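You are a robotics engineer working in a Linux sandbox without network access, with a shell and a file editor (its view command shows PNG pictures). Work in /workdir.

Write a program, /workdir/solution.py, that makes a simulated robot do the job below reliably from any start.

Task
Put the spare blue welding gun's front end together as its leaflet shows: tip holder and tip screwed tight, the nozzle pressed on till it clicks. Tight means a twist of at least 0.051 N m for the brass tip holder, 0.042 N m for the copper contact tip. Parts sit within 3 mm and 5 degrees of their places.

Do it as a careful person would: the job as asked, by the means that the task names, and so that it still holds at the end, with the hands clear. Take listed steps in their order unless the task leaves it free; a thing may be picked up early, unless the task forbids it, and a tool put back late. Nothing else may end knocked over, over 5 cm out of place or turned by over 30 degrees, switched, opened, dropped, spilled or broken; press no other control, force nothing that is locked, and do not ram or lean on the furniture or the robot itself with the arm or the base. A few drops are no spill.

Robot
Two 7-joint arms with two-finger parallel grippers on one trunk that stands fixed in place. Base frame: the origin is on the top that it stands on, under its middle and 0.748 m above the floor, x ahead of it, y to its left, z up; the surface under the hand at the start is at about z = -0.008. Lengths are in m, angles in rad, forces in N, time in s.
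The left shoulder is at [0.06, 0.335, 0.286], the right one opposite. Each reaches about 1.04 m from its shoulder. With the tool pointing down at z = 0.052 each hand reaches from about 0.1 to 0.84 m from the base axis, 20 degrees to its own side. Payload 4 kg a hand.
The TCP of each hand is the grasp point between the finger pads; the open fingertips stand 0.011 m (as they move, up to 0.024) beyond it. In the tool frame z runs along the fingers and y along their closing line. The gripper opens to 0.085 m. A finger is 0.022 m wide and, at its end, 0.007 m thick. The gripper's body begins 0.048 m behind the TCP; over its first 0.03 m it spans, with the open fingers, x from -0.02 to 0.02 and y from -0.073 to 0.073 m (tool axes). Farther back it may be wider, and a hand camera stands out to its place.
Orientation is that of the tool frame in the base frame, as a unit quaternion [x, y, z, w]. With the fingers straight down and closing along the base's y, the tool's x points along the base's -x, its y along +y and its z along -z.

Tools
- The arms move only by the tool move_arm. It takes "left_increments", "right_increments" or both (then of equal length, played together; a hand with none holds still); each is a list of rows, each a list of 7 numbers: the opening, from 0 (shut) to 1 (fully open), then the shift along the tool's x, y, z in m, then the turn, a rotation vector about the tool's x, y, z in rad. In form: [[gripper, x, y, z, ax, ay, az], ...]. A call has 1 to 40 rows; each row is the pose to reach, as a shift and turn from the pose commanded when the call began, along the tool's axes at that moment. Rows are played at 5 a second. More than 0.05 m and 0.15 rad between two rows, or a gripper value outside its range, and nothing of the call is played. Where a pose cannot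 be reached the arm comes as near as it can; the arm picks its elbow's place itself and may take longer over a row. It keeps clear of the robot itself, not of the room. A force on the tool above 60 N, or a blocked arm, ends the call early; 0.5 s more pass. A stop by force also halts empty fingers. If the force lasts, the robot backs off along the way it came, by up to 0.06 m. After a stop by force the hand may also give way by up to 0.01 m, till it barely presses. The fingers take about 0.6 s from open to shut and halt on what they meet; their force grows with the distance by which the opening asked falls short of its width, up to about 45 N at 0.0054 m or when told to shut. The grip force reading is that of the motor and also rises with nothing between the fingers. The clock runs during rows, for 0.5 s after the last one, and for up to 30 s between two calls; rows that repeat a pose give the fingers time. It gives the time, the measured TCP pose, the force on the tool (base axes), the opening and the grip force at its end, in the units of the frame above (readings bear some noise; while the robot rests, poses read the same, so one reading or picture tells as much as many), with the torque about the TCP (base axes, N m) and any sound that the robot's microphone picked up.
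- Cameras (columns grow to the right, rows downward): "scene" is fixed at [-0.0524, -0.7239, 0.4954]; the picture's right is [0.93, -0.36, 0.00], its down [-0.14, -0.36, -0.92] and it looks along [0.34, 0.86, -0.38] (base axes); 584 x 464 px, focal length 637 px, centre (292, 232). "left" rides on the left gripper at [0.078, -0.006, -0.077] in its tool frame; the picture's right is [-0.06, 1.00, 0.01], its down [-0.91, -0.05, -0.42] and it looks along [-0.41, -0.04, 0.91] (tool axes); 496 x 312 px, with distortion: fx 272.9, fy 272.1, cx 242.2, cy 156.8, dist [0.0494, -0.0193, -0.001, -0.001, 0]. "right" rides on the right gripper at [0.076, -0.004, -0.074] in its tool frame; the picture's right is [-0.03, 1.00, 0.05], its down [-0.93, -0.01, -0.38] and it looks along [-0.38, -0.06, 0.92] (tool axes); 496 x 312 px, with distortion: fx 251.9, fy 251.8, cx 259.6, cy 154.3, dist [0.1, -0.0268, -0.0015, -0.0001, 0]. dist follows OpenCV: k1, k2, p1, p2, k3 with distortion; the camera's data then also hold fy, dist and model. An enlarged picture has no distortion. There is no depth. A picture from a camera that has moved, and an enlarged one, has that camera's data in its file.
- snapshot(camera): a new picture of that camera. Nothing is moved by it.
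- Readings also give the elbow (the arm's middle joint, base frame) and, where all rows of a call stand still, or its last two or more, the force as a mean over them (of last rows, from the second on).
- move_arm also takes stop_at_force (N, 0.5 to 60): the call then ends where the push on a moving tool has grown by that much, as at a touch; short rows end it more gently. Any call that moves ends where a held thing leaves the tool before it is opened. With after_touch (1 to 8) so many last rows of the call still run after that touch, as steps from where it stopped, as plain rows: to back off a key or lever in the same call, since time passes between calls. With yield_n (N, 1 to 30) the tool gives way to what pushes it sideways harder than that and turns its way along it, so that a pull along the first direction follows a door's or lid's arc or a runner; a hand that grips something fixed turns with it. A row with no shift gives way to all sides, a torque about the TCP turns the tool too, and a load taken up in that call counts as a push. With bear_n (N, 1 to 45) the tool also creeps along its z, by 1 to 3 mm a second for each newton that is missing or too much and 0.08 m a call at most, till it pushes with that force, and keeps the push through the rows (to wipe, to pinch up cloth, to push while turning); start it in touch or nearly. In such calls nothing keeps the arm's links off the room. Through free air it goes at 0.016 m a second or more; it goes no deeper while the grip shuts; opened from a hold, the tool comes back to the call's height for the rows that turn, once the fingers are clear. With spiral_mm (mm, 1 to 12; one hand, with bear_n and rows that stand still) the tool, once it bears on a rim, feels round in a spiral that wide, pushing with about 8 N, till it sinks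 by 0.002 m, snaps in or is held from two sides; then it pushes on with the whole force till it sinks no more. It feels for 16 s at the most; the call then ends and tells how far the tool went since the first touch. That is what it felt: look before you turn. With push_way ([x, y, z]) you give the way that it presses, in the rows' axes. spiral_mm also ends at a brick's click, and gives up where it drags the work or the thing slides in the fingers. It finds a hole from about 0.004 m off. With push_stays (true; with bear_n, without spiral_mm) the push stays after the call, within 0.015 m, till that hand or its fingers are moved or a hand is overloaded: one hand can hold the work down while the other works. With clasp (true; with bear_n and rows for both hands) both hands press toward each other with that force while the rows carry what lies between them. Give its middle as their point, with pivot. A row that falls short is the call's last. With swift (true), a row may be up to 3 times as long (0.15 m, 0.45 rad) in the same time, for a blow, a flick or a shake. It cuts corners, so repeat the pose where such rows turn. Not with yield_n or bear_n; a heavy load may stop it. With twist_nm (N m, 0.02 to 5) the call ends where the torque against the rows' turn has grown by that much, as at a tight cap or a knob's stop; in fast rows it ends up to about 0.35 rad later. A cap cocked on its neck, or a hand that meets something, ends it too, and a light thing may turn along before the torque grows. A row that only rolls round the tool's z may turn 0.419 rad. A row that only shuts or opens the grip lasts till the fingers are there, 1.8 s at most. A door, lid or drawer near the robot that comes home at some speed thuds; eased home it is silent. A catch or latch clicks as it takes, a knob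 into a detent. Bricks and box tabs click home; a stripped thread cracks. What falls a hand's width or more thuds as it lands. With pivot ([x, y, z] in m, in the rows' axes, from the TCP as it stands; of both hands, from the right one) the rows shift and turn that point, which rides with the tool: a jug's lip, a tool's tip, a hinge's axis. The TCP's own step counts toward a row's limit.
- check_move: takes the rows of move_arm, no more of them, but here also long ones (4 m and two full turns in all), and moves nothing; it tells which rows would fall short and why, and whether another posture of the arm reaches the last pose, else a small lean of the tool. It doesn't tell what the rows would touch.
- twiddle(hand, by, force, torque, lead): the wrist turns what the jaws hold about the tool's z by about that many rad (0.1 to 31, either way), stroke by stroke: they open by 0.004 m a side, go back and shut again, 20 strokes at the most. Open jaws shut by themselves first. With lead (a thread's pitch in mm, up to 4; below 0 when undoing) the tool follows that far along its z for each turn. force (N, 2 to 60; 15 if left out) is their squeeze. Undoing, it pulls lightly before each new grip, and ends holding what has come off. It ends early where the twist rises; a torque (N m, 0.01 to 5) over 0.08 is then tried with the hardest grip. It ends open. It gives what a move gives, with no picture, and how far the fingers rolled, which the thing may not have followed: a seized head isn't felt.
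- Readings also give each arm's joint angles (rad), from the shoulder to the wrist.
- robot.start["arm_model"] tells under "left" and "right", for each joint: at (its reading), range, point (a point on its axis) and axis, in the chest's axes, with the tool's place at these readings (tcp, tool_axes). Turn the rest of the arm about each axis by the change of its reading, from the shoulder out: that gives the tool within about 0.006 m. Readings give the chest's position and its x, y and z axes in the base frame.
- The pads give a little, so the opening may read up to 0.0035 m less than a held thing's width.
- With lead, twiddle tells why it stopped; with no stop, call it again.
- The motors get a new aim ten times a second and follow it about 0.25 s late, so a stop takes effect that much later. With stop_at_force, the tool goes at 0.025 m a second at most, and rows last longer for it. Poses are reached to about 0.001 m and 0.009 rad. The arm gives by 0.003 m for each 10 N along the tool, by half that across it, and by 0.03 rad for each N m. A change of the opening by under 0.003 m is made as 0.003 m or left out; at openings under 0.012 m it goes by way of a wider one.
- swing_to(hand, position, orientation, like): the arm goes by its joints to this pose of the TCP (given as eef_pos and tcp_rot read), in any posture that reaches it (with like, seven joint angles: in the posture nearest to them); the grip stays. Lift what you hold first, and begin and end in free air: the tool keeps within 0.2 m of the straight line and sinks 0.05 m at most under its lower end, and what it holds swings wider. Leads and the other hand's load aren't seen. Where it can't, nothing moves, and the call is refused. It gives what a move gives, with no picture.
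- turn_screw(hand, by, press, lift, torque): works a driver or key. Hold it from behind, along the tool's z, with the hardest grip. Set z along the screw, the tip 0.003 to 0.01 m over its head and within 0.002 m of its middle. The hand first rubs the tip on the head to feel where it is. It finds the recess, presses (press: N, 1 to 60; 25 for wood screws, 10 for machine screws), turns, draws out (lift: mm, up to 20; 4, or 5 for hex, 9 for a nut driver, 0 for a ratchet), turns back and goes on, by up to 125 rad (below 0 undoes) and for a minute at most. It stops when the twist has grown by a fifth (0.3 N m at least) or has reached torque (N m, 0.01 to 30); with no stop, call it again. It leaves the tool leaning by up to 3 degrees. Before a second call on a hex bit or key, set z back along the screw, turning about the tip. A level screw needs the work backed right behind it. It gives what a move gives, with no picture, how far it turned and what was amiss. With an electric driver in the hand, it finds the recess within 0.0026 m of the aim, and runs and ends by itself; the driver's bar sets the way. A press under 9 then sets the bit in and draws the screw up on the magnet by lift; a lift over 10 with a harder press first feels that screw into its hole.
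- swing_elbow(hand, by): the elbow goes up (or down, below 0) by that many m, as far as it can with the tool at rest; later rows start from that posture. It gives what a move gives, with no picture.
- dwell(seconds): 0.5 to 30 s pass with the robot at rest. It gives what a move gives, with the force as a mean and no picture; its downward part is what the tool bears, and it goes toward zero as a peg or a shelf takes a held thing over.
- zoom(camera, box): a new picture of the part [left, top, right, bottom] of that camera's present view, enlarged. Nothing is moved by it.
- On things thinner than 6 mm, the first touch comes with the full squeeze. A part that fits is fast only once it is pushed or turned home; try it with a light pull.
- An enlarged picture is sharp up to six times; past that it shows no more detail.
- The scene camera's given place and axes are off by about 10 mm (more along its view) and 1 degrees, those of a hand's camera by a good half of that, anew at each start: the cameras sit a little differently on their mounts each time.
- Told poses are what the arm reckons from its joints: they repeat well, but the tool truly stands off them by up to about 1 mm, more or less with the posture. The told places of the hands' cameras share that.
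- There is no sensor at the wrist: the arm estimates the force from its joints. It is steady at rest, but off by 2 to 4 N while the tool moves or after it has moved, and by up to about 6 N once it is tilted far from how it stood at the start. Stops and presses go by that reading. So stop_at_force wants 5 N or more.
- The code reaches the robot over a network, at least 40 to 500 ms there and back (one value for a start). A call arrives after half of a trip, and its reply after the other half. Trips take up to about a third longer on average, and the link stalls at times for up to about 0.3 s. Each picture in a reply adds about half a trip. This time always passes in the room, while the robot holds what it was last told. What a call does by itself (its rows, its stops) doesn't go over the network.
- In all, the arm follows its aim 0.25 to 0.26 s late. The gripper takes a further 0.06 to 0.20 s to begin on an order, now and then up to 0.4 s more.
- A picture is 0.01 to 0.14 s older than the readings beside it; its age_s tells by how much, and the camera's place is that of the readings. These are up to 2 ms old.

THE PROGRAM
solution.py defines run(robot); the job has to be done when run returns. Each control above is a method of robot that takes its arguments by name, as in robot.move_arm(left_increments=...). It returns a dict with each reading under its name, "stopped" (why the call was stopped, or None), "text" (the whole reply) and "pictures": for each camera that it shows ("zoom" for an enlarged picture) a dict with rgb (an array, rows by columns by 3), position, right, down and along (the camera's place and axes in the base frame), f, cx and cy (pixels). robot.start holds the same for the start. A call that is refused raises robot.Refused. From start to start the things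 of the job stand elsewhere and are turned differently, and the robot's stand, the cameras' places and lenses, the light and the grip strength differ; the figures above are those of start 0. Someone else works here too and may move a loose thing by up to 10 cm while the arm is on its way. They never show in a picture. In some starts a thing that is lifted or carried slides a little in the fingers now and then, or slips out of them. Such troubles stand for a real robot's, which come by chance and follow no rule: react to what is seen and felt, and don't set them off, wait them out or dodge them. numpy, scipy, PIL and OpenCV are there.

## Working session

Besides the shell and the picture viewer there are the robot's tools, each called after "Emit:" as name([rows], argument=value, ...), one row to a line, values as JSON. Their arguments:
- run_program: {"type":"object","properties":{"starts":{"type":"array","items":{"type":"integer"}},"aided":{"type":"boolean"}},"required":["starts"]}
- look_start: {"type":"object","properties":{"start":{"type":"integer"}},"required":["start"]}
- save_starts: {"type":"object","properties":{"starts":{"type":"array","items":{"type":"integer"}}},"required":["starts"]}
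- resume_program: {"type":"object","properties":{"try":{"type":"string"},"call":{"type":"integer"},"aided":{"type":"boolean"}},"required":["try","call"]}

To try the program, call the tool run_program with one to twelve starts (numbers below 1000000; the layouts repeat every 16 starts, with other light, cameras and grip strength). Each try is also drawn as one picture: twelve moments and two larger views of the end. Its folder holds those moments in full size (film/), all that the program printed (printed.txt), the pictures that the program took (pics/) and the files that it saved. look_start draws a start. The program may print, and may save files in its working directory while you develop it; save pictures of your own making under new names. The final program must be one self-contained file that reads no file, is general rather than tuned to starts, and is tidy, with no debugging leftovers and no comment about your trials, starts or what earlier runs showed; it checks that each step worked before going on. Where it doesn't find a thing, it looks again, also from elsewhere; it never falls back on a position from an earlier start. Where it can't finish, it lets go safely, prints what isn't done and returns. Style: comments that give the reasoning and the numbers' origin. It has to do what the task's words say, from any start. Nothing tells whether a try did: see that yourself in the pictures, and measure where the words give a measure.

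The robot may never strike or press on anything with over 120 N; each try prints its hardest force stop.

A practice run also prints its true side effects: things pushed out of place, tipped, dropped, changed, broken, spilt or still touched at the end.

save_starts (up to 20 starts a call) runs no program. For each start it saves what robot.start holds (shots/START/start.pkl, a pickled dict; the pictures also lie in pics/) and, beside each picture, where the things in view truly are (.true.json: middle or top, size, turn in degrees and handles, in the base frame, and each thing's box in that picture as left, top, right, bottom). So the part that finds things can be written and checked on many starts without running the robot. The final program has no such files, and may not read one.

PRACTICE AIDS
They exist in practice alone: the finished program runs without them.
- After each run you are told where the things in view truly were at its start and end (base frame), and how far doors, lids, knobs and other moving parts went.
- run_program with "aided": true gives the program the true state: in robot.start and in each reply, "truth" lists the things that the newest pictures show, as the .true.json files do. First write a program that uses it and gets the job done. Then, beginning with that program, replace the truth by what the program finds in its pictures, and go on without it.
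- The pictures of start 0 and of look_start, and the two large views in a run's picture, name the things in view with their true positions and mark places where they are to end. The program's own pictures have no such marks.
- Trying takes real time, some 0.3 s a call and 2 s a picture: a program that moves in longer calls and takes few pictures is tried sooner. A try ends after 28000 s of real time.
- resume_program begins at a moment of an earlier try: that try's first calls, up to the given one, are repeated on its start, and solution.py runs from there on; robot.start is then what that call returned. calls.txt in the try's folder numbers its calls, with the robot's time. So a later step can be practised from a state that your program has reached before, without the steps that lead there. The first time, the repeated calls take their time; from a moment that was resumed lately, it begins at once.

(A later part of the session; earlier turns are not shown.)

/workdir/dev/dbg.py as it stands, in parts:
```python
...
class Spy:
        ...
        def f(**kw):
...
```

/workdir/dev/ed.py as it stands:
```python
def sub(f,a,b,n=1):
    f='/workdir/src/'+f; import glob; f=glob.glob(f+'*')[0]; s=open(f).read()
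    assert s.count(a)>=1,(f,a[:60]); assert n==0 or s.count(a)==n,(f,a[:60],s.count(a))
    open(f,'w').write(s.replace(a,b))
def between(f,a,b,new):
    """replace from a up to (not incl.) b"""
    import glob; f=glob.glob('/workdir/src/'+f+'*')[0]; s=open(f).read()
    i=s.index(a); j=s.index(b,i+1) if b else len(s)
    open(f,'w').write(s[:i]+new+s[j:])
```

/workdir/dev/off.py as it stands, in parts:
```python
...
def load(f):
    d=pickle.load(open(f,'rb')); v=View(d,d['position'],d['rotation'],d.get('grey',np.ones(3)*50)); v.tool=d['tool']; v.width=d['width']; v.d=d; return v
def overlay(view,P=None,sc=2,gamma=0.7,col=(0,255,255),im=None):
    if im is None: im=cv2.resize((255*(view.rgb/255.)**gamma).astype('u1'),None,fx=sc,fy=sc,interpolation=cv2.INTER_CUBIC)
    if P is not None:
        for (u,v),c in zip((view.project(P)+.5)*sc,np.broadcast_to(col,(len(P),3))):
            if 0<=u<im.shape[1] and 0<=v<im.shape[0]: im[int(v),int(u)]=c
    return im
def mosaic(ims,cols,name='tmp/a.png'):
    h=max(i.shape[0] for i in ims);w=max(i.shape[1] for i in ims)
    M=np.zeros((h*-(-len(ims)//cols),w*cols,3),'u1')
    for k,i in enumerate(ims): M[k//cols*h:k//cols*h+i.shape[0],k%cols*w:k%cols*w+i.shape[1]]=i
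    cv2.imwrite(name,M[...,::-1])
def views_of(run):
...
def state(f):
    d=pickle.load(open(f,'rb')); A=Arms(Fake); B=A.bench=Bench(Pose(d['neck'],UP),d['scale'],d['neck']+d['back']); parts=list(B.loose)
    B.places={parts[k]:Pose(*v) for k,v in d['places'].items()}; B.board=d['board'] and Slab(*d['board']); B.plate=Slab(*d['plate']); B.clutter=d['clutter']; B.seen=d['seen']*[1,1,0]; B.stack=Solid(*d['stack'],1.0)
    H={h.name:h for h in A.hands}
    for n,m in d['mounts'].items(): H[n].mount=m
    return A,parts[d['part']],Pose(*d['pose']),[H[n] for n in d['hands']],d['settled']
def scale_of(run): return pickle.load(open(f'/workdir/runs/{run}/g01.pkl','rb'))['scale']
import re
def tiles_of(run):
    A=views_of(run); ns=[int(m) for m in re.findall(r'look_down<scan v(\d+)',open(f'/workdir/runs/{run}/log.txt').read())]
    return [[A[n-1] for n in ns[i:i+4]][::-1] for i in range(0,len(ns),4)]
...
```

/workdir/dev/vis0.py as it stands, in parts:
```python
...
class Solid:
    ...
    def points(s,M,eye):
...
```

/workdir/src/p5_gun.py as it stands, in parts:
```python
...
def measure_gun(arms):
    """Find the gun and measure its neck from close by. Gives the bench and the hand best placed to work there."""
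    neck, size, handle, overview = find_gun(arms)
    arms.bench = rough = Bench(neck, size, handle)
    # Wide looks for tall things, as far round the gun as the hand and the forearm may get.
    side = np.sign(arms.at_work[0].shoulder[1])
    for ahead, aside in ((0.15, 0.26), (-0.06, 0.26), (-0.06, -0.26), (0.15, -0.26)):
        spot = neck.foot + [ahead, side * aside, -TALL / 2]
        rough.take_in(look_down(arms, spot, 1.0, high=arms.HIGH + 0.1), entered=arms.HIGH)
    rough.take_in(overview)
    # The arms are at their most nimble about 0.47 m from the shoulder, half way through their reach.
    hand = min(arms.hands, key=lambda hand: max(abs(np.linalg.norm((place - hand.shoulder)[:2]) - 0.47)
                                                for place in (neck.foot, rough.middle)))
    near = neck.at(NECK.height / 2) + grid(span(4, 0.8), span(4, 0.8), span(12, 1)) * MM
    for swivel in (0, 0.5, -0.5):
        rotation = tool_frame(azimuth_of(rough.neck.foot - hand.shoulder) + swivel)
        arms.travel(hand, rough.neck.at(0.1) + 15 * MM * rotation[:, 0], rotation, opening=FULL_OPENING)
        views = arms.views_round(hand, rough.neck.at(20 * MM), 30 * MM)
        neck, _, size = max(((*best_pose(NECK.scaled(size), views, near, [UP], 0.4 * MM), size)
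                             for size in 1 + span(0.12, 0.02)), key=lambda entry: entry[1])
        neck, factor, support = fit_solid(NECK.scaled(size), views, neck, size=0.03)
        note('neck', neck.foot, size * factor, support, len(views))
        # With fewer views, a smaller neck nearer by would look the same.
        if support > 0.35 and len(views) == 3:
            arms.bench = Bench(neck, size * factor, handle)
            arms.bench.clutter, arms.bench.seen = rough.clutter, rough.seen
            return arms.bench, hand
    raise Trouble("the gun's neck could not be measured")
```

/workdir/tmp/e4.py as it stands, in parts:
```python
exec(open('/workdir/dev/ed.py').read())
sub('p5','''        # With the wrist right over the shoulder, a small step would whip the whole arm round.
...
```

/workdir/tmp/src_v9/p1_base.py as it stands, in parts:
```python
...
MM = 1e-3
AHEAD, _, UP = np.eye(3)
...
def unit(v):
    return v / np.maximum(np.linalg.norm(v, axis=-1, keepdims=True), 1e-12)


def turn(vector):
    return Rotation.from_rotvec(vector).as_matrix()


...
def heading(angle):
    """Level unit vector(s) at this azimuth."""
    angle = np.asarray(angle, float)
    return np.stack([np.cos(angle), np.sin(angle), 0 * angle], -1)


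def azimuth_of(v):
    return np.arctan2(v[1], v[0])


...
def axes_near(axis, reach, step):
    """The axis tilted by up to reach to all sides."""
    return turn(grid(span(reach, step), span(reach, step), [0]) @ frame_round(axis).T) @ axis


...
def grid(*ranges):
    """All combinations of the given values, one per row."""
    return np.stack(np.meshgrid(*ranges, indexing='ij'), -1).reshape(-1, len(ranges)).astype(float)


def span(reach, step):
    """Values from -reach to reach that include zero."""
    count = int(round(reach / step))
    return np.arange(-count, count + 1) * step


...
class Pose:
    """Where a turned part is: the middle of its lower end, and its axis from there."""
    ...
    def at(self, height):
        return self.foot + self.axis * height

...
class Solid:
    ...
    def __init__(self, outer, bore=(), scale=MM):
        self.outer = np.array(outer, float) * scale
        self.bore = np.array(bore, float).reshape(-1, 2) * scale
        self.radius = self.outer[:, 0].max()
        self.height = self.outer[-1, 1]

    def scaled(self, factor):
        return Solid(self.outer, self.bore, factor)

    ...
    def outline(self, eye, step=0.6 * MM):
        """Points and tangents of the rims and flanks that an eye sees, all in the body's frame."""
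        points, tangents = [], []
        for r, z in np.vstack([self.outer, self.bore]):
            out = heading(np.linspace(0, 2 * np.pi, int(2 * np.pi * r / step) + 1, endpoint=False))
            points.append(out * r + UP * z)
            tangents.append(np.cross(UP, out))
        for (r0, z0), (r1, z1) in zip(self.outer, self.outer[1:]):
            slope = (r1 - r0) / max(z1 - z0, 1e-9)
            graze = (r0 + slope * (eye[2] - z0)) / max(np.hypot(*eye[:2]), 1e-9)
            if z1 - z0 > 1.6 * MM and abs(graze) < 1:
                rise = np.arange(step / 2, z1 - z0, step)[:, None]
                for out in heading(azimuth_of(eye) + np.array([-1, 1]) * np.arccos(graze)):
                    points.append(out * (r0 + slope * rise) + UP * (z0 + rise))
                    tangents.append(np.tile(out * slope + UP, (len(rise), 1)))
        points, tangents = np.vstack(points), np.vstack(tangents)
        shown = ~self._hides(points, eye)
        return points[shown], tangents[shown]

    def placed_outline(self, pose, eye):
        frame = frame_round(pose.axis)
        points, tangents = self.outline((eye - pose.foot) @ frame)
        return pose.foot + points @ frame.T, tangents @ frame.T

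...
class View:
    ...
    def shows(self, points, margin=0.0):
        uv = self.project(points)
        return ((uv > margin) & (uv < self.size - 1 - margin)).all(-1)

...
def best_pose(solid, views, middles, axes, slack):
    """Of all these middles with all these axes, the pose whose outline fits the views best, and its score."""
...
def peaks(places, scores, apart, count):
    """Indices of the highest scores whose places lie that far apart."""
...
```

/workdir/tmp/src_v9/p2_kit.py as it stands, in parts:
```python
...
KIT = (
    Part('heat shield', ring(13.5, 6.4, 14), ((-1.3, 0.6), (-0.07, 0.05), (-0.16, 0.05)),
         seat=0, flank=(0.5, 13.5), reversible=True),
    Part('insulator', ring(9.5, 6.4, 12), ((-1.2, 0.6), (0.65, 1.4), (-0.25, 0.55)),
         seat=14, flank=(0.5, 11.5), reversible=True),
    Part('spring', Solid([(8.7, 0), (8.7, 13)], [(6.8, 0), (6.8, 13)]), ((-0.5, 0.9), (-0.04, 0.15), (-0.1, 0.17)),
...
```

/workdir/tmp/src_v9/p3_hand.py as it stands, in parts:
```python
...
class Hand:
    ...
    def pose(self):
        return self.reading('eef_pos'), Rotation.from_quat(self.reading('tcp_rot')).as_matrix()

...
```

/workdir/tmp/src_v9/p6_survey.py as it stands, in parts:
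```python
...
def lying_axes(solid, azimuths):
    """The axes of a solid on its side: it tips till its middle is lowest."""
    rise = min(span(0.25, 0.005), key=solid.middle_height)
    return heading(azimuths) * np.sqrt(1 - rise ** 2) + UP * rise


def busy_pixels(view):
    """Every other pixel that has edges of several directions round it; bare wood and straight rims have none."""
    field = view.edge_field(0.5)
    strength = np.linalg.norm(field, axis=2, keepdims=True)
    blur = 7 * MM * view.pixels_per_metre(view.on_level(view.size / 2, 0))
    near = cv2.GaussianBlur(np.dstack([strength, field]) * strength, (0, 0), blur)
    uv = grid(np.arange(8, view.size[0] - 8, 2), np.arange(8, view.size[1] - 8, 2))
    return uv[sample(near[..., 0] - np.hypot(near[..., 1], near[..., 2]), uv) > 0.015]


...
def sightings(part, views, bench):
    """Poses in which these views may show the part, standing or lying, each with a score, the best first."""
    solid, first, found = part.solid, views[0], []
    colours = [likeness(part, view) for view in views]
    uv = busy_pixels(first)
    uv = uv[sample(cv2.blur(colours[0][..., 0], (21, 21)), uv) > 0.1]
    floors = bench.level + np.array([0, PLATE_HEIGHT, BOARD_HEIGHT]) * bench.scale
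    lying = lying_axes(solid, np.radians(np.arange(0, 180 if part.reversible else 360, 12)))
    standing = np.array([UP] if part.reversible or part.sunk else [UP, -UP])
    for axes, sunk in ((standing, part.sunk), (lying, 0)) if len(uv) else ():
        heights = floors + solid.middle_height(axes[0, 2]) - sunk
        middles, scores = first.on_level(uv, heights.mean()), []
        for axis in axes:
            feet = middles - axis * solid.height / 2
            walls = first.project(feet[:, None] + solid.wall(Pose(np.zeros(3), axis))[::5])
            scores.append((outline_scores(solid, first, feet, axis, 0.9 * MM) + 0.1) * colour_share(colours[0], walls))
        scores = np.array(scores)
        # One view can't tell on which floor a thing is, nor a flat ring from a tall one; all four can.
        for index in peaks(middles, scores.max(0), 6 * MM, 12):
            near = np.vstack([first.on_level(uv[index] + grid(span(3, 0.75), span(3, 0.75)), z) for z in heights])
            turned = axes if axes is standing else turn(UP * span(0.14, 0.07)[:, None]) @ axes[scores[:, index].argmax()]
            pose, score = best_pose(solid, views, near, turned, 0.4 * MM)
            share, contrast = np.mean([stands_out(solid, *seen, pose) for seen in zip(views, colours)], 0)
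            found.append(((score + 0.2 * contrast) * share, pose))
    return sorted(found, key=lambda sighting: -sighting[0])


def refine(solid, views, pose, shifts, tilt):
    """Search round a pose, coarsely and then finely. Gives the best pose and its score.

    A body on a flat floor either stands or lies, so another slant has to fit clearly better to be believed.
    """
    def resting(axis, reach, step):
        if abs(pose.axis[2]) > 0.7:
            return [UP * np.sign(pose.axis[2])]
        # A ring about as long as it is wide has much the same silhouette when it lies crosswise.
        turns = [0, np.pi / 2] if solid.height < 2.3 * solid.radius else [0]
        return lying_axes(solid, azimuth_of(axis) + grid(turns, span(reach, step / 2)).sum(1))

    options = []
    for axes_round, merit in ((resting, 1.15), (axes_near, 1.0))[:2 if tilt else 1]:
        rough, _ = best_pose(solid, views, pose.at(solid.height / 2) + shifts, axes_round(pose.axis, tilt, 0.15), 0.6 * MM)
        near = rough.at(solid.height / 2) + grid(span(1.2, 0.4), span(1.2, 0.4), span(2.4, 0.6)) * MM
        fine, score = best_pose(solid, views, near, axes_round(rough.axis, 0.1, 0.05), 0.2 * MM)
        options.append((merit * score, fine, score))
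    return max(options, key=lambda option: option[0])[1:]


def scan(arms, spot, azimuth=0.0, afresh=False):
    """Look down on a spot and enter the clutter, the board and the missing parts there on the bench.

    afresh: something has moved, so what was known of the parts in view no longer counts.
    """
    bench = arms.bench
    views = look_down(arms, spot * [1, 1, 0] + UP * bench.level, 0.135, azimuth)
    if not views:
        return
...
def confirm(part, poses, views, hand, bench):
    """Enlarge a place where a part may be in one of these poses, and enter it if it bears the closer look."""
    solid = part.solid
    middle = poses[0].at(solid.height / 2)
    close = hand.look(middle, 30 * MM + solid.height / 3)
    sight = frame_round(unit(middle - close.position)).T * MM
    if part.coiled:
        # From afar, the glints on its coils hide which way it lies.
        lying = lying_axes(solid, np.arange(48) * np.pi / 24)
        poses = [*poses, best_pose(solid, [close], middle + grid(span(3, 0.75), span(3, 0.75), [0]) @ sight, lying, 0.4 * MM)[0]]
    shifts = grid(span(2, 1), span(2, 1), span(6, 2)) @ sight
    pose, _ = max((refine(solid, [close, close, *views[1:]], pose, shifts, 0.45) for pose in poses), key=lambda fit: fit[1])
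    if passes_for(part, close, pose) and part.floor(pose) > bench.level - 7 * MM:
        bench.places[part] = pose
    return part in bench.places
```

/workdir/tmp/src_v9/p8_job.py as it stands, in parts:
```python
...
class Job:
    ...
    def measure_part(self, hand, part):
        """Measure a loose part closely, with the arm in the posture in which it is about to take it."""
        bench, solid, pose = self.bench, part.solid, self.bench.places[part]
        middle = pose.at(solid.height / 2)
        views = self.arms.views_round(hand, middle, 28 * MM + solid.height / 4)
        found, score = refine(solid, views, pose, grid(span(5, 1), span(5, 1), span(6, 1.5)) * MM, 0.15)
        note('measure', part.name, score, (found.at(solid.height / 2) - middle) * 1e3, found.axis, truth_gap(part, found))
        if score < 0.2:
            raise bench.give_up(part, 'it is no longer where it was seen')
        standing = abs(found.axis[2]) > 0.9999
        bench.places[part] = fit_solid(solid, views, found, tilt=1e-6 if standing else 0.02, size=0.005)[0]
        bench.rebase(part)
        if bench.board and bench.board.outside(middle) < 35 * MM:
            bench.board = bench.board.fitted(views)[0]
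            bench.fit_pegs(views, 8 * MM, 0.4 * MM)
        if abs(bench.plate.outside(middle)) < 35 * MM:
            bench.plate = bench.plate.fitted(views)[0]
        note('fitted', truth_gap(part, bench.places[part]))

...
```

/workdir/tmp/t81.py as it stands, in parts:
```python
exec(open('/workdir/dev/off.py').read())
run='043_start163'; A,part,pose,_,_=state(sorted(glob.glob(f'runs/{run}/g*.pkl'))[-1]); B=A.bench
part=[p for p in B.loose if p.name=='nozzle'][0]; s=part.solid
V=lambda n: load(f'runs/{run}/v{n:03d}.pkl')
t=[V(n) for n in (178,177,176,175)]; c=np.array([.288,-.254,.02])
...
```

```bash
cd /workdir && cat > tmp/t82.py <<'E'
exec(open('/workdir/dev/off.py').read())
import os
EP=[]; ims=[]
for d in sorted(glob.glob('runs/04[0-3]_start*')):
    run=d[5:]
    if not os.path.exists(d+'/g01.pkl'): continue
    k=scale_of(run); A=views_of(run)
    for i,v in enumerate(A): v.n=i+1
    for part in (KIT[3],KIT[5],KIT[6]):
        P=part.scaled(k); key=part.name.split()[-1]; groups={}
        for v in A:
            t=v.d['truth'].get(key)
            if t and 55<t['tilt']<125 and t['centre'][2]<.04 and v.d['who'] in('look_down','confirm','views_round') and v.shows(np.array(t['centre']),25):
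                c=np.array(t['centre']); g=next((g for g in groups if np.linalg.norm(c-g)<.0025),tuple(c)); groups.setdefault(g,[]).append(v)
        for c,vs in groups.items():
            c=np.array(c); near=[v for v in vs if v.d['who']!='look_down' and np.linalg.norm(v.d['target']-c)<.03]
            if len(vs)<4: continue
            use=(near[:5]+[v for v in vs if v.d['who']=='look_down'][:4])
            if not use: continue
            s=P.solid; F=[]
            p,_=best_pose(s,use,c+grid(*[span(3,1.5)]*3)*MM,lying_axes(s,np.arange(0,6.28,.06)),.7*MM)
            for sg in(0,np.pi):
                ax=lying_axes(s,[azimuth_of(p.axis)+sg])[0]
                F.append(best_pose(s,use,c+grid(*[span(3,1)]*3)*MM,axes_near(ax,.12,.03),.3*MM))
            F.sort(key=lambda f:-f[1]); p=F[0][0]
            print(len(EP),run,key,c,len(vs),len(near),round(F[0][1],2),round(F[1][1],2),p.axis,flush=True)
            EP.append(dict(run=run,part=KIT.index(part),pose=(p.foot,p.axis),views=[v.n for v in vs],near=[v.n for v in near]))
            im=overlay(use[0],s.placed_outline(p,use[0].position)[0],sc=1); cv2.putText(im,str(len(EP)-1),(3,22),0,.8,(255,255,0),2); ims.append(cv2.resize(im,None,fx=.6,fy=.6,interpolation=cv2.INTER_AREA))
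pickle.dump(EP,open('tmp/lying.pkl','wb')); mosaic(ims,6)
E
time python3 tmp/t82.py
```

```text
0 041_start128 holder [ 0.303 -0.12   0.014] 14 1 0.2 0.11 [-0.8457  0.4992 -0.1886]
1 041_start132 holder [ 0.293 -0.031  0.019] 28 4 0.28 0.16 [ 0.9911 -0.03   -0.1299]
2 041_start133 holder [0.236 0.124 0.013] 29 4 0.37 0.12 [ 0.5331 -0.836  -0.13  ]
3 041_start133 holder [0.276 0.065 0.013] 23 6 0.24 0.12 [-0.2387 -0.9659 -0.1001]
4 041_start133 holder [ 0.341  0.64  -0.001] 6 6 0.61 0.2 [-0.7311  0.6697 -0.13  ]
5 041_start139 holder [ 0.333 -0.114  0.013] 23 5 0.3 0.09 [-0.7882  0.6015 -0.1299]
6 041_start139 holder [ 0.18  -0.081 -0.001] 6 6 0.55 0.12 [-0.9611 -0.2435 -0.1299]
7 042_start128 holder [ 0.303 -0.12   0.014] 17 4 0.31 0.11 [-0.8392  0.528  -0.13  ]
8 042_start144 holder [ 0.303 -0.12   0.014] 18 4 0.35 0.08 [-0.8577  0.5042 -0.1001]
9 042_start149 holder [0.235 0.125 0.013] 21 4 0.32 0.16 [ 0.5331 -0.836  -0.13  ]
10 042_start155 holder [ 0.333 -0.114  0.013] 19 5 0.23 0.17 [-0.7931  0.605  -0.0703]
11 042_start155 holder [ 0.433  0.141 -0.001] 23 10 0.31 0.08 [-0.9407  0.3134 -0.13  ]
12 043_start161 holder [0.288 0.131 0.004] 10 4 0.22 0.16 [ 0.0108  0.9999 -0.0104]
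13 043_start162 tip [0.206 0.058 0.005] 11 4 0.23 0.22 [-0.743   0.6692  0.    ]
14 043_start162 tip [0.263 0.003 0.009] 12 4 0.13 0.07 [ 0.1756 -0.9772 -0.1197]
15 043_start163 nozzle [ 0.288 -0.254  0.02 ] 156 31 0.43 0.26 [-0.5305  0.8477  0.    ]
16 043_start166 tip [0.25  0.108 0.011] 18 8 0.28 0.2 [-0.9949  0.0814 -0.06  ]
17 043_start166 tip [0.229 0.158 0.011] 8 4 0.32 0.24 [-0.0324 -0.999   0.03  ]
18 043_start166 tip [0.203 0.089 0.011] 14 6 0.32 0.25 [-0.425   0.9047 -0.03  ]
19 043_start166 tip [ 0.26   0.262 -0.003] 9 4 0.39 0.34 [-0.8126  0.5821  0.03  ]
20 043_start166 tip [ 0.249  0.618 -0.003] 8 4 0.26 0.22 [-0.9179 -0.3865  0.0898]
21 043_start169 tip [0.168 0.023 0.001] 13 7 0.33 0.28 [ 0.825   0.5644 -0.03  ]
22 043_start170 tip [0.25  0.238 0.   ] 79 17 0.23 0.19 [-0.9312 -0.3594 -0.06  ]
23 043_start172 tip [0.291 0.019 0.02 ] 15 5 0.27 0.2 [-0.5887 -0.8034  0.0899]
24 043_start172 tip [0.296 0.019 0.02 ] 8 4 0.26 0.18 [ 0.1173 -0.9926  0.03  ]
25 043_start174 tip [0.272 0.077 0.   ] 10 4 0.43 0.32 [0.825  0.5644 0.03  ]
real	1m12.074s
user	1m7.453s
sys	0m3.707s
```

View /workdir/tmp/a.png

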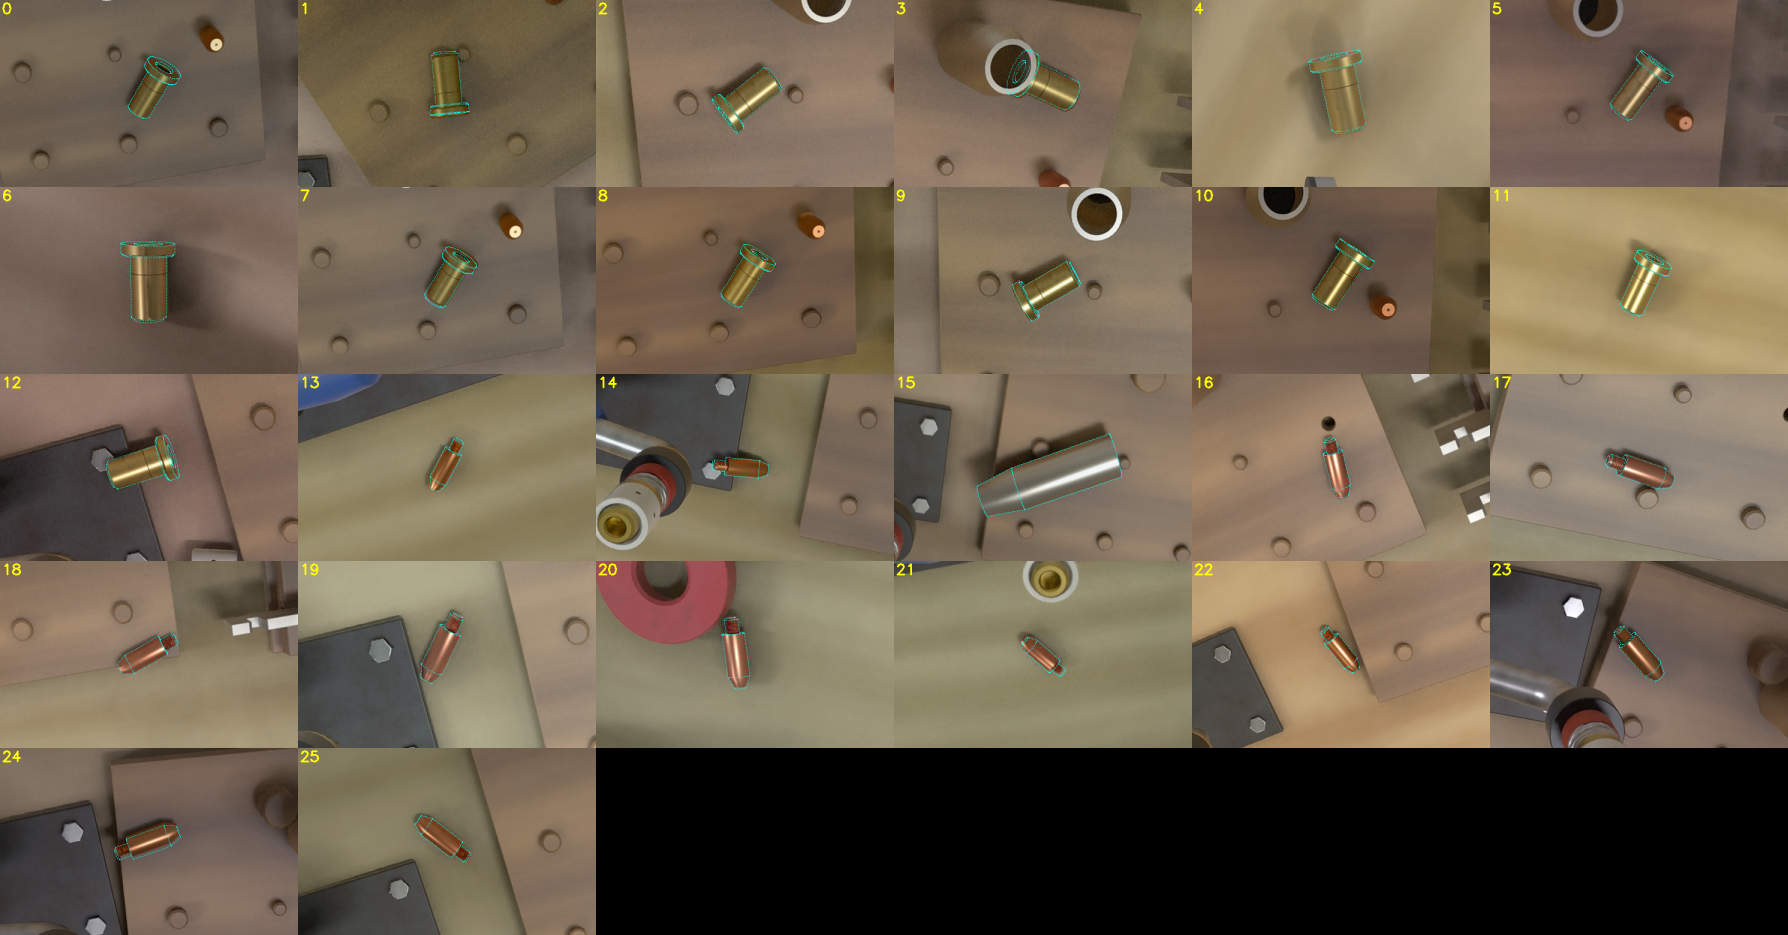

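```bash
cd /workdir && cp -r src tmp/src_v10 && cat > tmp/e1.py <<'E'
exec(open('/workdir/dev/ed.py').read())
sub('p1','''        for r, z in np.vstack([self.outer, self.bore]):
            out = heading(np.linspace(0, 2 * np.pi, int(2 * np.pi * r / step) + 1, endpoint=False))
            points.append(out * r + UP * z)
            tangents.append(np.cross(UP, out))
''','''        for corners in (self.outer, self.bore):
            ways = unit(np.diff(corners, axis=0))
            for k, (r, z) in enumerate(corners):
                out = heading(np.linspace(0, 2 * np.pi, int(2 * np.pi * r / step) + 1, endpoint=False))
                if 0 < k < len(ways) and ways[k - 1] @ ways[k] > 0.97:
                    # A gentle bend makes an edge only where it is seen at a slant.
                    out = out[np.abs(out @ unit(eye - UP * z)) < 0.6]
                points.append(out * r + UP * z)
                tangents.append(np.cross(UP, out))
''')
sub('p1','''        self.height = self.outer[-1, 1]
''','''        self.height = self.outer[-1, 1]
        self.tilt_step = min(0.15, 5 * MM / self.height)    # for searches; it moves its ends by 2.5 mm at most
''')
between('p6','def refine(','def scan(','''def refine(solid, views, pose, shifts, tilts):
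    """Search round a pose, and so many steps of tilt, coarsely and then finely. Gives the best pose and its score.

    A body on a flat floor either stands or lies, so another slant has to fit clearly better to be believed.
    """
    def resting(axis, reach, step):
        return [UP * np.sign(axis[2])] if standing else lying_axes(solid, azimuth_of(axis) + span(reach, step / 2))

    standing, step, options = abs(pose.axis[2]) > 0.7, solid.tilt_step, []
    # A ring about as long as it is wide has much the same silhouette when it lies crosswise, a longer part end for end.
    turns = [0] if standing else [0, np.pi / 2 if solid.height < 2.3 * solid.radius else np.pi]
    for angle, (axes_round, merit) in product(turns, ((resting, 1.15), (axes_near, 1.0))[:2 if tilts else 1]):
        axes = axes_round(turn(UP * angle) @ pose.axis, tilts * step, step)
        rough, _ = best_pose(solid, views, pose.at(solid.height / 2) + shifts, axes, 0.6 * MM)
        near = rough.at(solid.height / 2) + grid(span(1.2, 0.4), span(1.2, 0.4), span(2.4, 0.6)) * MM
        fine, score = best_pose(solid, views, near, axes_round(rough.axis, step * 2 / 3, step / 3), 0.2 * MM)
        options.append((merit * score, fine, score))
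    return max(options, key=lambda option: option[0])[1:]


''')
sub('p6','pose, shifts, 0.45)','pose, shifts, 3)')
sub('p8','span(6, 1.5)) * MM, 0.15)','span(6, 1.5)) * MM, 1)')
sub('p6','''def busy_pixels(view):
    """Every other pixel that has edges of several directions round it; bare wood and straight rims have none."""''','''def busy_pixels(view, reach):
    """Every other pixel that has edges of several directions about this near; bare wood and straight rims have none."""''')
sub('p6','blur = 7 * MM * view','blur = reach * view')
sub('p6','busy_pixels(first)','busy_pixels(first, max(7 * MM, solid.height / 4))')
sub('p6','np.radians(np.arange(0, 180 if part.reversible else 360, 12)))','np.arange(0, np.pi * (1 if part.reversible else 2), 1.4 * solid.tilt_step))')
sub('p6','''            turned = axes if axes is standing else turn(UP * span(0.14, 0.07)[:, None]) @ axes[scores[:, index].argmax()]
''','''            turned = axes if axes is standing else swivels @ axes[scores[:, index].argmax()]
''')
sub('p6','''    standing = np.array([UP] if''','''    swivels = turn(UP * span(1, 0.5)[:, None] * solid.tilt_step)
    standing = np.array([UP] if''')
E
python3 tmp/e1.py; grep -n "refine(" src/*.py
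cat > tmp/t83.py <<'E'
exec(open('/workdir/dev/off.py').read())
EP=pickle.load(open('tmp/lying.pkl','rb'))
for i in map(int,sys.argv[1:]):
    e=EP[i]; run=e['run']; B=state(sorted(glob.glob(f'runs/{run}/g*.pkl'))[0])[0].bench; part=B.loose[e['part']]; s=part.solid; P=Pose(*e['pose']); c=P.at(s.height/2)
    V=lambda n: load(f'runs/{run}/v{n:03d}.pkl'); log=open(f'runs/{run}/log.txt').read()
    ns=[int(m) for m in re.findall(r'look_down<scan v(\d+)',log)]; T=[ns[k:k+4] for k in range(0,len(ns),4)]; n=0
    for k,t in enumerate(T):
        if not all(x in e['views'] for x in t): continue
        n+=1
        if n>(12 if i==15 else 3): break
        views=[V(x) for x in t[::-1]]; t0=time.time(); S=sightings(part,views,B); dt=time.time()-t0
        poses=[p for sc,p in S if sc>.13]; mid=np.reshape([p.at(s.height/2) for p in poses],(-1,3)); pk=peaks(mid,-np.arange(len(mid)),10*MM,4)
        hit=[j for j,x in enumerate(pk) if np.linalg.norm((mid[x]-c)[:2])<.012]
        out=f'{i} {part.name} tile {t[0]} {dt:.1f}s rank {hit} '+(f'{S[pk[hit[0]]][0]:.2f} dot {poses[pk[hit[0]]].axis@P.axis:.2f} gap {((mid[pk[hit[0]]]-c)*1e3).round()}' if hit else 'MISS')
        cl=[x for x in e['near'] if t[3]<x<(T[k+1][0] if k+1<len(T) else 9999) and V(x).d['who']=='confirm']
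        if hit and cl:
            close=V(min(cl,key=lambda x:np.linalg.norm(V(x).d['target']-c))); H=type('H',(),dict(look=lambda *a:close))(); B.places={}
            there=np.flatnonzero(np.linalg.norm((mid-mid[pk[hit[0]]])[:,:2],axis=1)<10*MM); got=[]
            note=lambda *a: got.append(a)
            ok=confirm(part,[poses[j] for j in there[:3]],views,H,B); a=got[-1]
            out+=f' | confirm {ok} outline {a[3]:.2f} dot {a[7]@P.axis:.2f} gap {((a[6]-c)*1e3).round(1)}'
        print(out,flush=True)
    m=[x for x in e['near'] if V(x).d['who']=='views_round'][:3]
    if len(m)==3:
        views=[V(x) for x in m]; o=[]
        for sg in (1,-1):
            ax=P.axis*[sg,sg,1]; p,sc=refine(s,views,Pose(c-ax*s.height/2,ax),grid(span(5,1),span(5,1),span(6,1.5))*MM,1); o.append((round(sc,2),round(float(p.axis@P.axis),2)))
        print('   measure',o,flush=True)
E
(python3 tmp/t83.py 15 12 13 14 16 17 > tmp/o1.txt 2>&1 &  python3 tmp/t83.py 18 19 20 21 22 23 24 25 3 10 > tmp/o2.txt 2>&1; wait); cat tmp/o1.txt tmp/o2.txt
```

```text
src/p6_survey.py:172:def refine(solid, views, pose, shifts, tilts):
src/p6_survey.py:234:    pose, _ = max((refine(solid, [close, close, *views[1:]], pose, shifts, 3) for pose in poses), key=lambda fit: fit[1])
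src/p8_job.py:95:        found, score = refine(solid, views, pose, grid(span(5, 1), span(5, 1), span(6, 1.5)) * MM, 1)
src/p8_job.py:136:        found, score = refine(stack, views, bench.neck, grid(span(4, 1), span(4, 1), span(3, 1)) * MM, 0)
src/p8_job.py:156:        pose, score = refine(solid, views, Pose(neck.at(part.seat), UP), grid(span(1, 1), span(1, 1), rises) * MM, 0.05)
15 nozzle tile 326 12.9s rank [] MISS
15 nozzle tile 389 8.2s rank [] MISS
15 nozzle tile 394 11.7s rank [] MISS
15 nozzle tile 948 9.2s rank [] MISS
   measure [(0.0, -1.0), (0.0, -1.0)]
12 tip holder tile 94 1.0s rank [0] 0.31 dot 0.99 gap [-0. -2. -3.] | confirm True outline 0.64 dot 0.99 gap [ 0.2 -0.1  1.6]
   measure [(0.55, 0.98), (0.55, 0.98)]
13 contact tip tile 122 0.6s rank [0] 0.50 dot -1.00 gap [-1.  1.  2.] | confirm True outline 0.48 dot 1.00 gap [-0.   0.3  1.4]
   measure [(0.57, 1.0), (0.57, 1.0)]
14 contact tip tile 142 0.6s rank [] MISS
14 contact tip tile 147 0.7s rank [0, 1] 0.52 dot 0.99 gap [-0. -0. -1.] | confirm True outline 0.39 dot 0.99 gap [ 0.1 -0.4  0.1]
   measure [(0.37, 0.96), (0.37, 0.96)]
16 contact tip tile 134 0.6s rank [0] 0.20 dot -1.00 gap [-1. -0.  2.] | confirm True outline 0.47 dot 1.00 gap [0.  0.  1.8]
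16 contact tip tile 140 0.5s rank [0] 0.20 dot -1.00 gap [-1. -0.  2.] | confirm True outline 0.54 dot 1.00 gap [0.2 0.1 3.6]
   measure [(0.46, 1.0), (0.46, 1.0)]
17 contact tip tile 178 0.6s rank [0] 0.23 dot -1.00 gap [2. 0. 1.] | confirm True outline 0.49 dot 1.00 gap [0.6 0.2 0.5]
   measure [(0.47, 1.0), (0.47, 1.0)]
18 contact tip tile 190 0.6s rank [0, 1] 0.34 dot -1.00 gap [-1.  1.  2.] | confirm True outline 0.54 dot 1.00 gap [ 0.1 -0.   3.1]
18 contact tip tile 196 0.5s rank [0] 0.30 dot -0.99 gap [-2.  1.  2.] | confirm True outline 0.52 dot 1.00 gap [-0.6  0.1  4.4]
   measure [(0.49, 1.0), (0.49, 1.0)]
19 contact tip tile 207 0.6s rank [0] 0.46 dot -1.00 gap [-1. -0.  0.] | confirm True outline 0.55 dot 1.00 gap [-0.1 -0.4  0.1]
   measure [(0.43, 1.0), (0.43, 1.0)]
20 contact tip tile 239 0.6s rank [0] 0.36 dot 0.99 gap [ 1. -0.  0.] | confirm True outline 0.52 dot 0.99 gap [ 0.8 -0.1  0.7]
   measure [(0.56, 0.99), (0.56, 0.99)]
21 contact tip tile 117 0.6s rank [0] 0.41 dot -1.00 gap [ 2.  1. -0.] | confirm True outline 0.44 dot 1.00 gap [ 1.5  0.6 -0.2]
   measure [(0.53, 1.0), (0.53, 1.0)]
22 contact tip tile 132 0.7s rank [0] 0.16 dot 0.94 gap [-1.  0.  7.] | confirm True outline 0.40 dot 1.00 gap [ 0.  -0.3  0.5]
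22 contact tip tile 138 0.6s rank [0] 0.26 dot -1.00 gap [-0. -1.  2.] | confirm True outline 0.47 dot 1.00 gap [ 0.4 -0.5  2.2]
22 contact tip tile 144 0.6s rank [0] 0.24 dot 1.00 gap [ 1. -1.  2.]
   measure [(0.19, -0.97), (0.19, -0.97)]
23 contact tip tile 133 0.7s rank [0] 0.38 dot 1.00 gap [1. 1. 2.] | confirm True outline 0.54 dot 0.99 gap [0.5 0.9 1.8]
23 contact tip tile 139 0.6s rank [0] 0.42 dot 1.00 gap [0. 1. 2.] | confirm True outline 0.49 dot 1.00 gap [0.6 0.6 2.1]
   measure [(0.46, 1.0), (0.46, 1.0)]
24 contact tip tile 148 0.7s rank [0, 1] 0.36 dot 1.00 gap [1. 1. 0.] | confirm True outline 0.55 dot 1.00 gap [ 0.9  0.2 -1.8]
   measure [(0.51, 1.0), (0.51, 1.0)]
3 tip holder tile 90 1.9s rank [0] 0.28 dot 1.00 gap [-1. -0. -1.] | confirm False outline 0.26 dot 1.00 gap [-0.7  0.2  2. ]
3 tip holder tile 98 1.7s rank [0] 0.20 dot 1.00 gap [-1. -0. -1.] | confirm False outline 0.26 dot 1.00 gap [-0.3  0.7  3.7]
3 tip holder tile 156 1.9s rank [0] 0.47 dot 1.00 gap [-1. -0. -1.] | confirm True outline 0.50 dot 1.00 gap [-0.5 -0.3 -0.5]
   measure [(0.57, 1.0), (0.57, 1.0)]
10 tip holder tile 24 2.6s rank [0] 0.42 dot 1.00 gap [ 0. -1. -0.] | confirm True outline 0.59 dot 1.00 gap [ 0.2 -0.4 -0.1]
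   measure [(0.48, 1.0), (0.48, 1.0)]
```

```bash
cd /workdir && cat > tmp/t80.py <<'E'
exec(open('/workdir/dev/off.py').read())
run='043_start163'; A,part,pose,_,_=state(sorted(glob.glob(f'runs/{run}/g*.pkl'))[-1]); B=A.bench
part=[p for p in B.loose if p.name=='nozzle'][0]; s=part.solid
V=lambda n: load(f'runs/{run}/v{n:03d}.pkl'); log=open(f'runs/{run}/log.txt').read()
ns=[int(m) for m in re.findall(r'look_down<scan v(\d+)',log)]; T=[ns[k:k+4] for k in range(0,len(ns),4)]
c=np.array([.288,-.254,.02]); ims=[]
for t in T:
    if t[0]>=175 and t[0]<500 and V(t[3]).shows(c,20):
        vs=[V(x) for x in t[::-1]]; t0=time.time(); S=sightings(part,vs,B)
        print(t[0],[bool(v.shows(c,30)) for v in vs],round(time.time()-t0,1),[(i,round(float(sc),2),((p.at(s.height/2)-c)*1e3).round(0),p.axis.round(2)) for i,(sc,p) in enumerate(S) if np.linalg.norm(p.at(s.height/2)-c)<.025][:2],[round(float(sc),2) for sc,p in S[:5]])
        im=None
        for sc,p in S[:3]: im=overlay(vs[0],s.placed_outline(p,vs[0].position)[0],sc=1,im=im)
        ims.append(im)
mosaic(ims,4)
E
python3 tmp/t80.py
```

```text
175 [True, True, True, True] 9.3 [(0, 0.34, array([-1., -0.,  0.]), array([-0.52,  0.85,  0.  ])), (7, 0.25, array([ 2., -5.,  0.]), array([-0.52,  0.85,  0.  ]))] [0.34, 0.31, 0.3, 0.28, 0.27]
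183 [True, True, True, True] 10.0 [(0, 0.35, array([-1., -0.,  0.]), array([-0.52,  0.85,  0.  ])), (3, 0.29, array([ 0., -3.,  0.]), array([-0.52,  0.85,  0.  ]))] [0.35, 0.32, 0.32, 0.29, 0.25]
199 [True, True, False, True] 8.7 [(8, 0.19, array([-1., -0.,  0.]), array([-0.52,  0.85,  0.  ]))] [0.28, 0.26, 0.26, 0.26, 0.23]
246 [True, True, True, True] 10.5 [(0, 0.46, array([-1., -1.,  0.]), array([-0.52,  0.85,  0.  ])), (2, 0.32, array([ 5.,  2., -9.]), array([ 0.54, -0.84,  0.  ]))] [0.46, 0.36, 0.32, 0.29, 0.27]
254 [True, True, True, True] 11.6 [(0, 0.5, array([-1., -1.,  0.]), array([-0.52,  0.85,  0.  ])), (1, 0.33, array([ 4.,  2., -9.]), array([ 0.56, -0.83,  0.  ]))] [0.5, 0.33, 0.33, 0.32, 0.3]
351 [True, True, True, True] 10.5 [(0, 0.33, array([-1.,  0.,  0.]), array([-0.52,  0.85,  0.  ])), (4, 0.24, array([ 2., -5.,  0.]), array([-0.52,  0.85,  0.  ]))] [0.33, 0.31, 0.28, 0.25, 0.24]
359 [True, True, True, True] 10.8 [(0, 0.39, array([-1., -0.,  0.]), array([-0.52,  0.85,  0.  ])), (1, 0.3, array([ 2., -5.,  0.]), array([-0.52,  0.85,  0.  ]))] [0.39, 0.3, 0.3, 0.26, 0.26]
458 [True, True, True, True] 10.1 [(0, 0.37, array([-2., -0.,  0.]), array([-0.52,  0.85,  0.  ])), (3, 0.27, array([ 5.,  2., -9.]), array([ 0.58, -0.81,  0.  ]))] [0.37, 0.36, 0.32, 0.27, 0.26]
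466 [True, True, True, True] 10.1 [(0, 0.41, array([-1., -0.,  0.]), array([-0.52,  0.85,  0.  ])), (3, 0.28, array([ 5.,  3., -9.]), array([ 0.54, -0.84,  0.  ]))] [0.41, 0.35, 0.31, 0.28, 0.27]
482 [False, False, False, True] 10.6 [(5, 0.23, array([-1., -1.,  0.]), array([-0.52,  0.85,  0.  ])), (10, 0.19, array([ 0., -3.,  0.]), array([-0.52,  0.85,  0.  ]))] [0.27, 0.27, 0.27, 0.25, 0.25]
```

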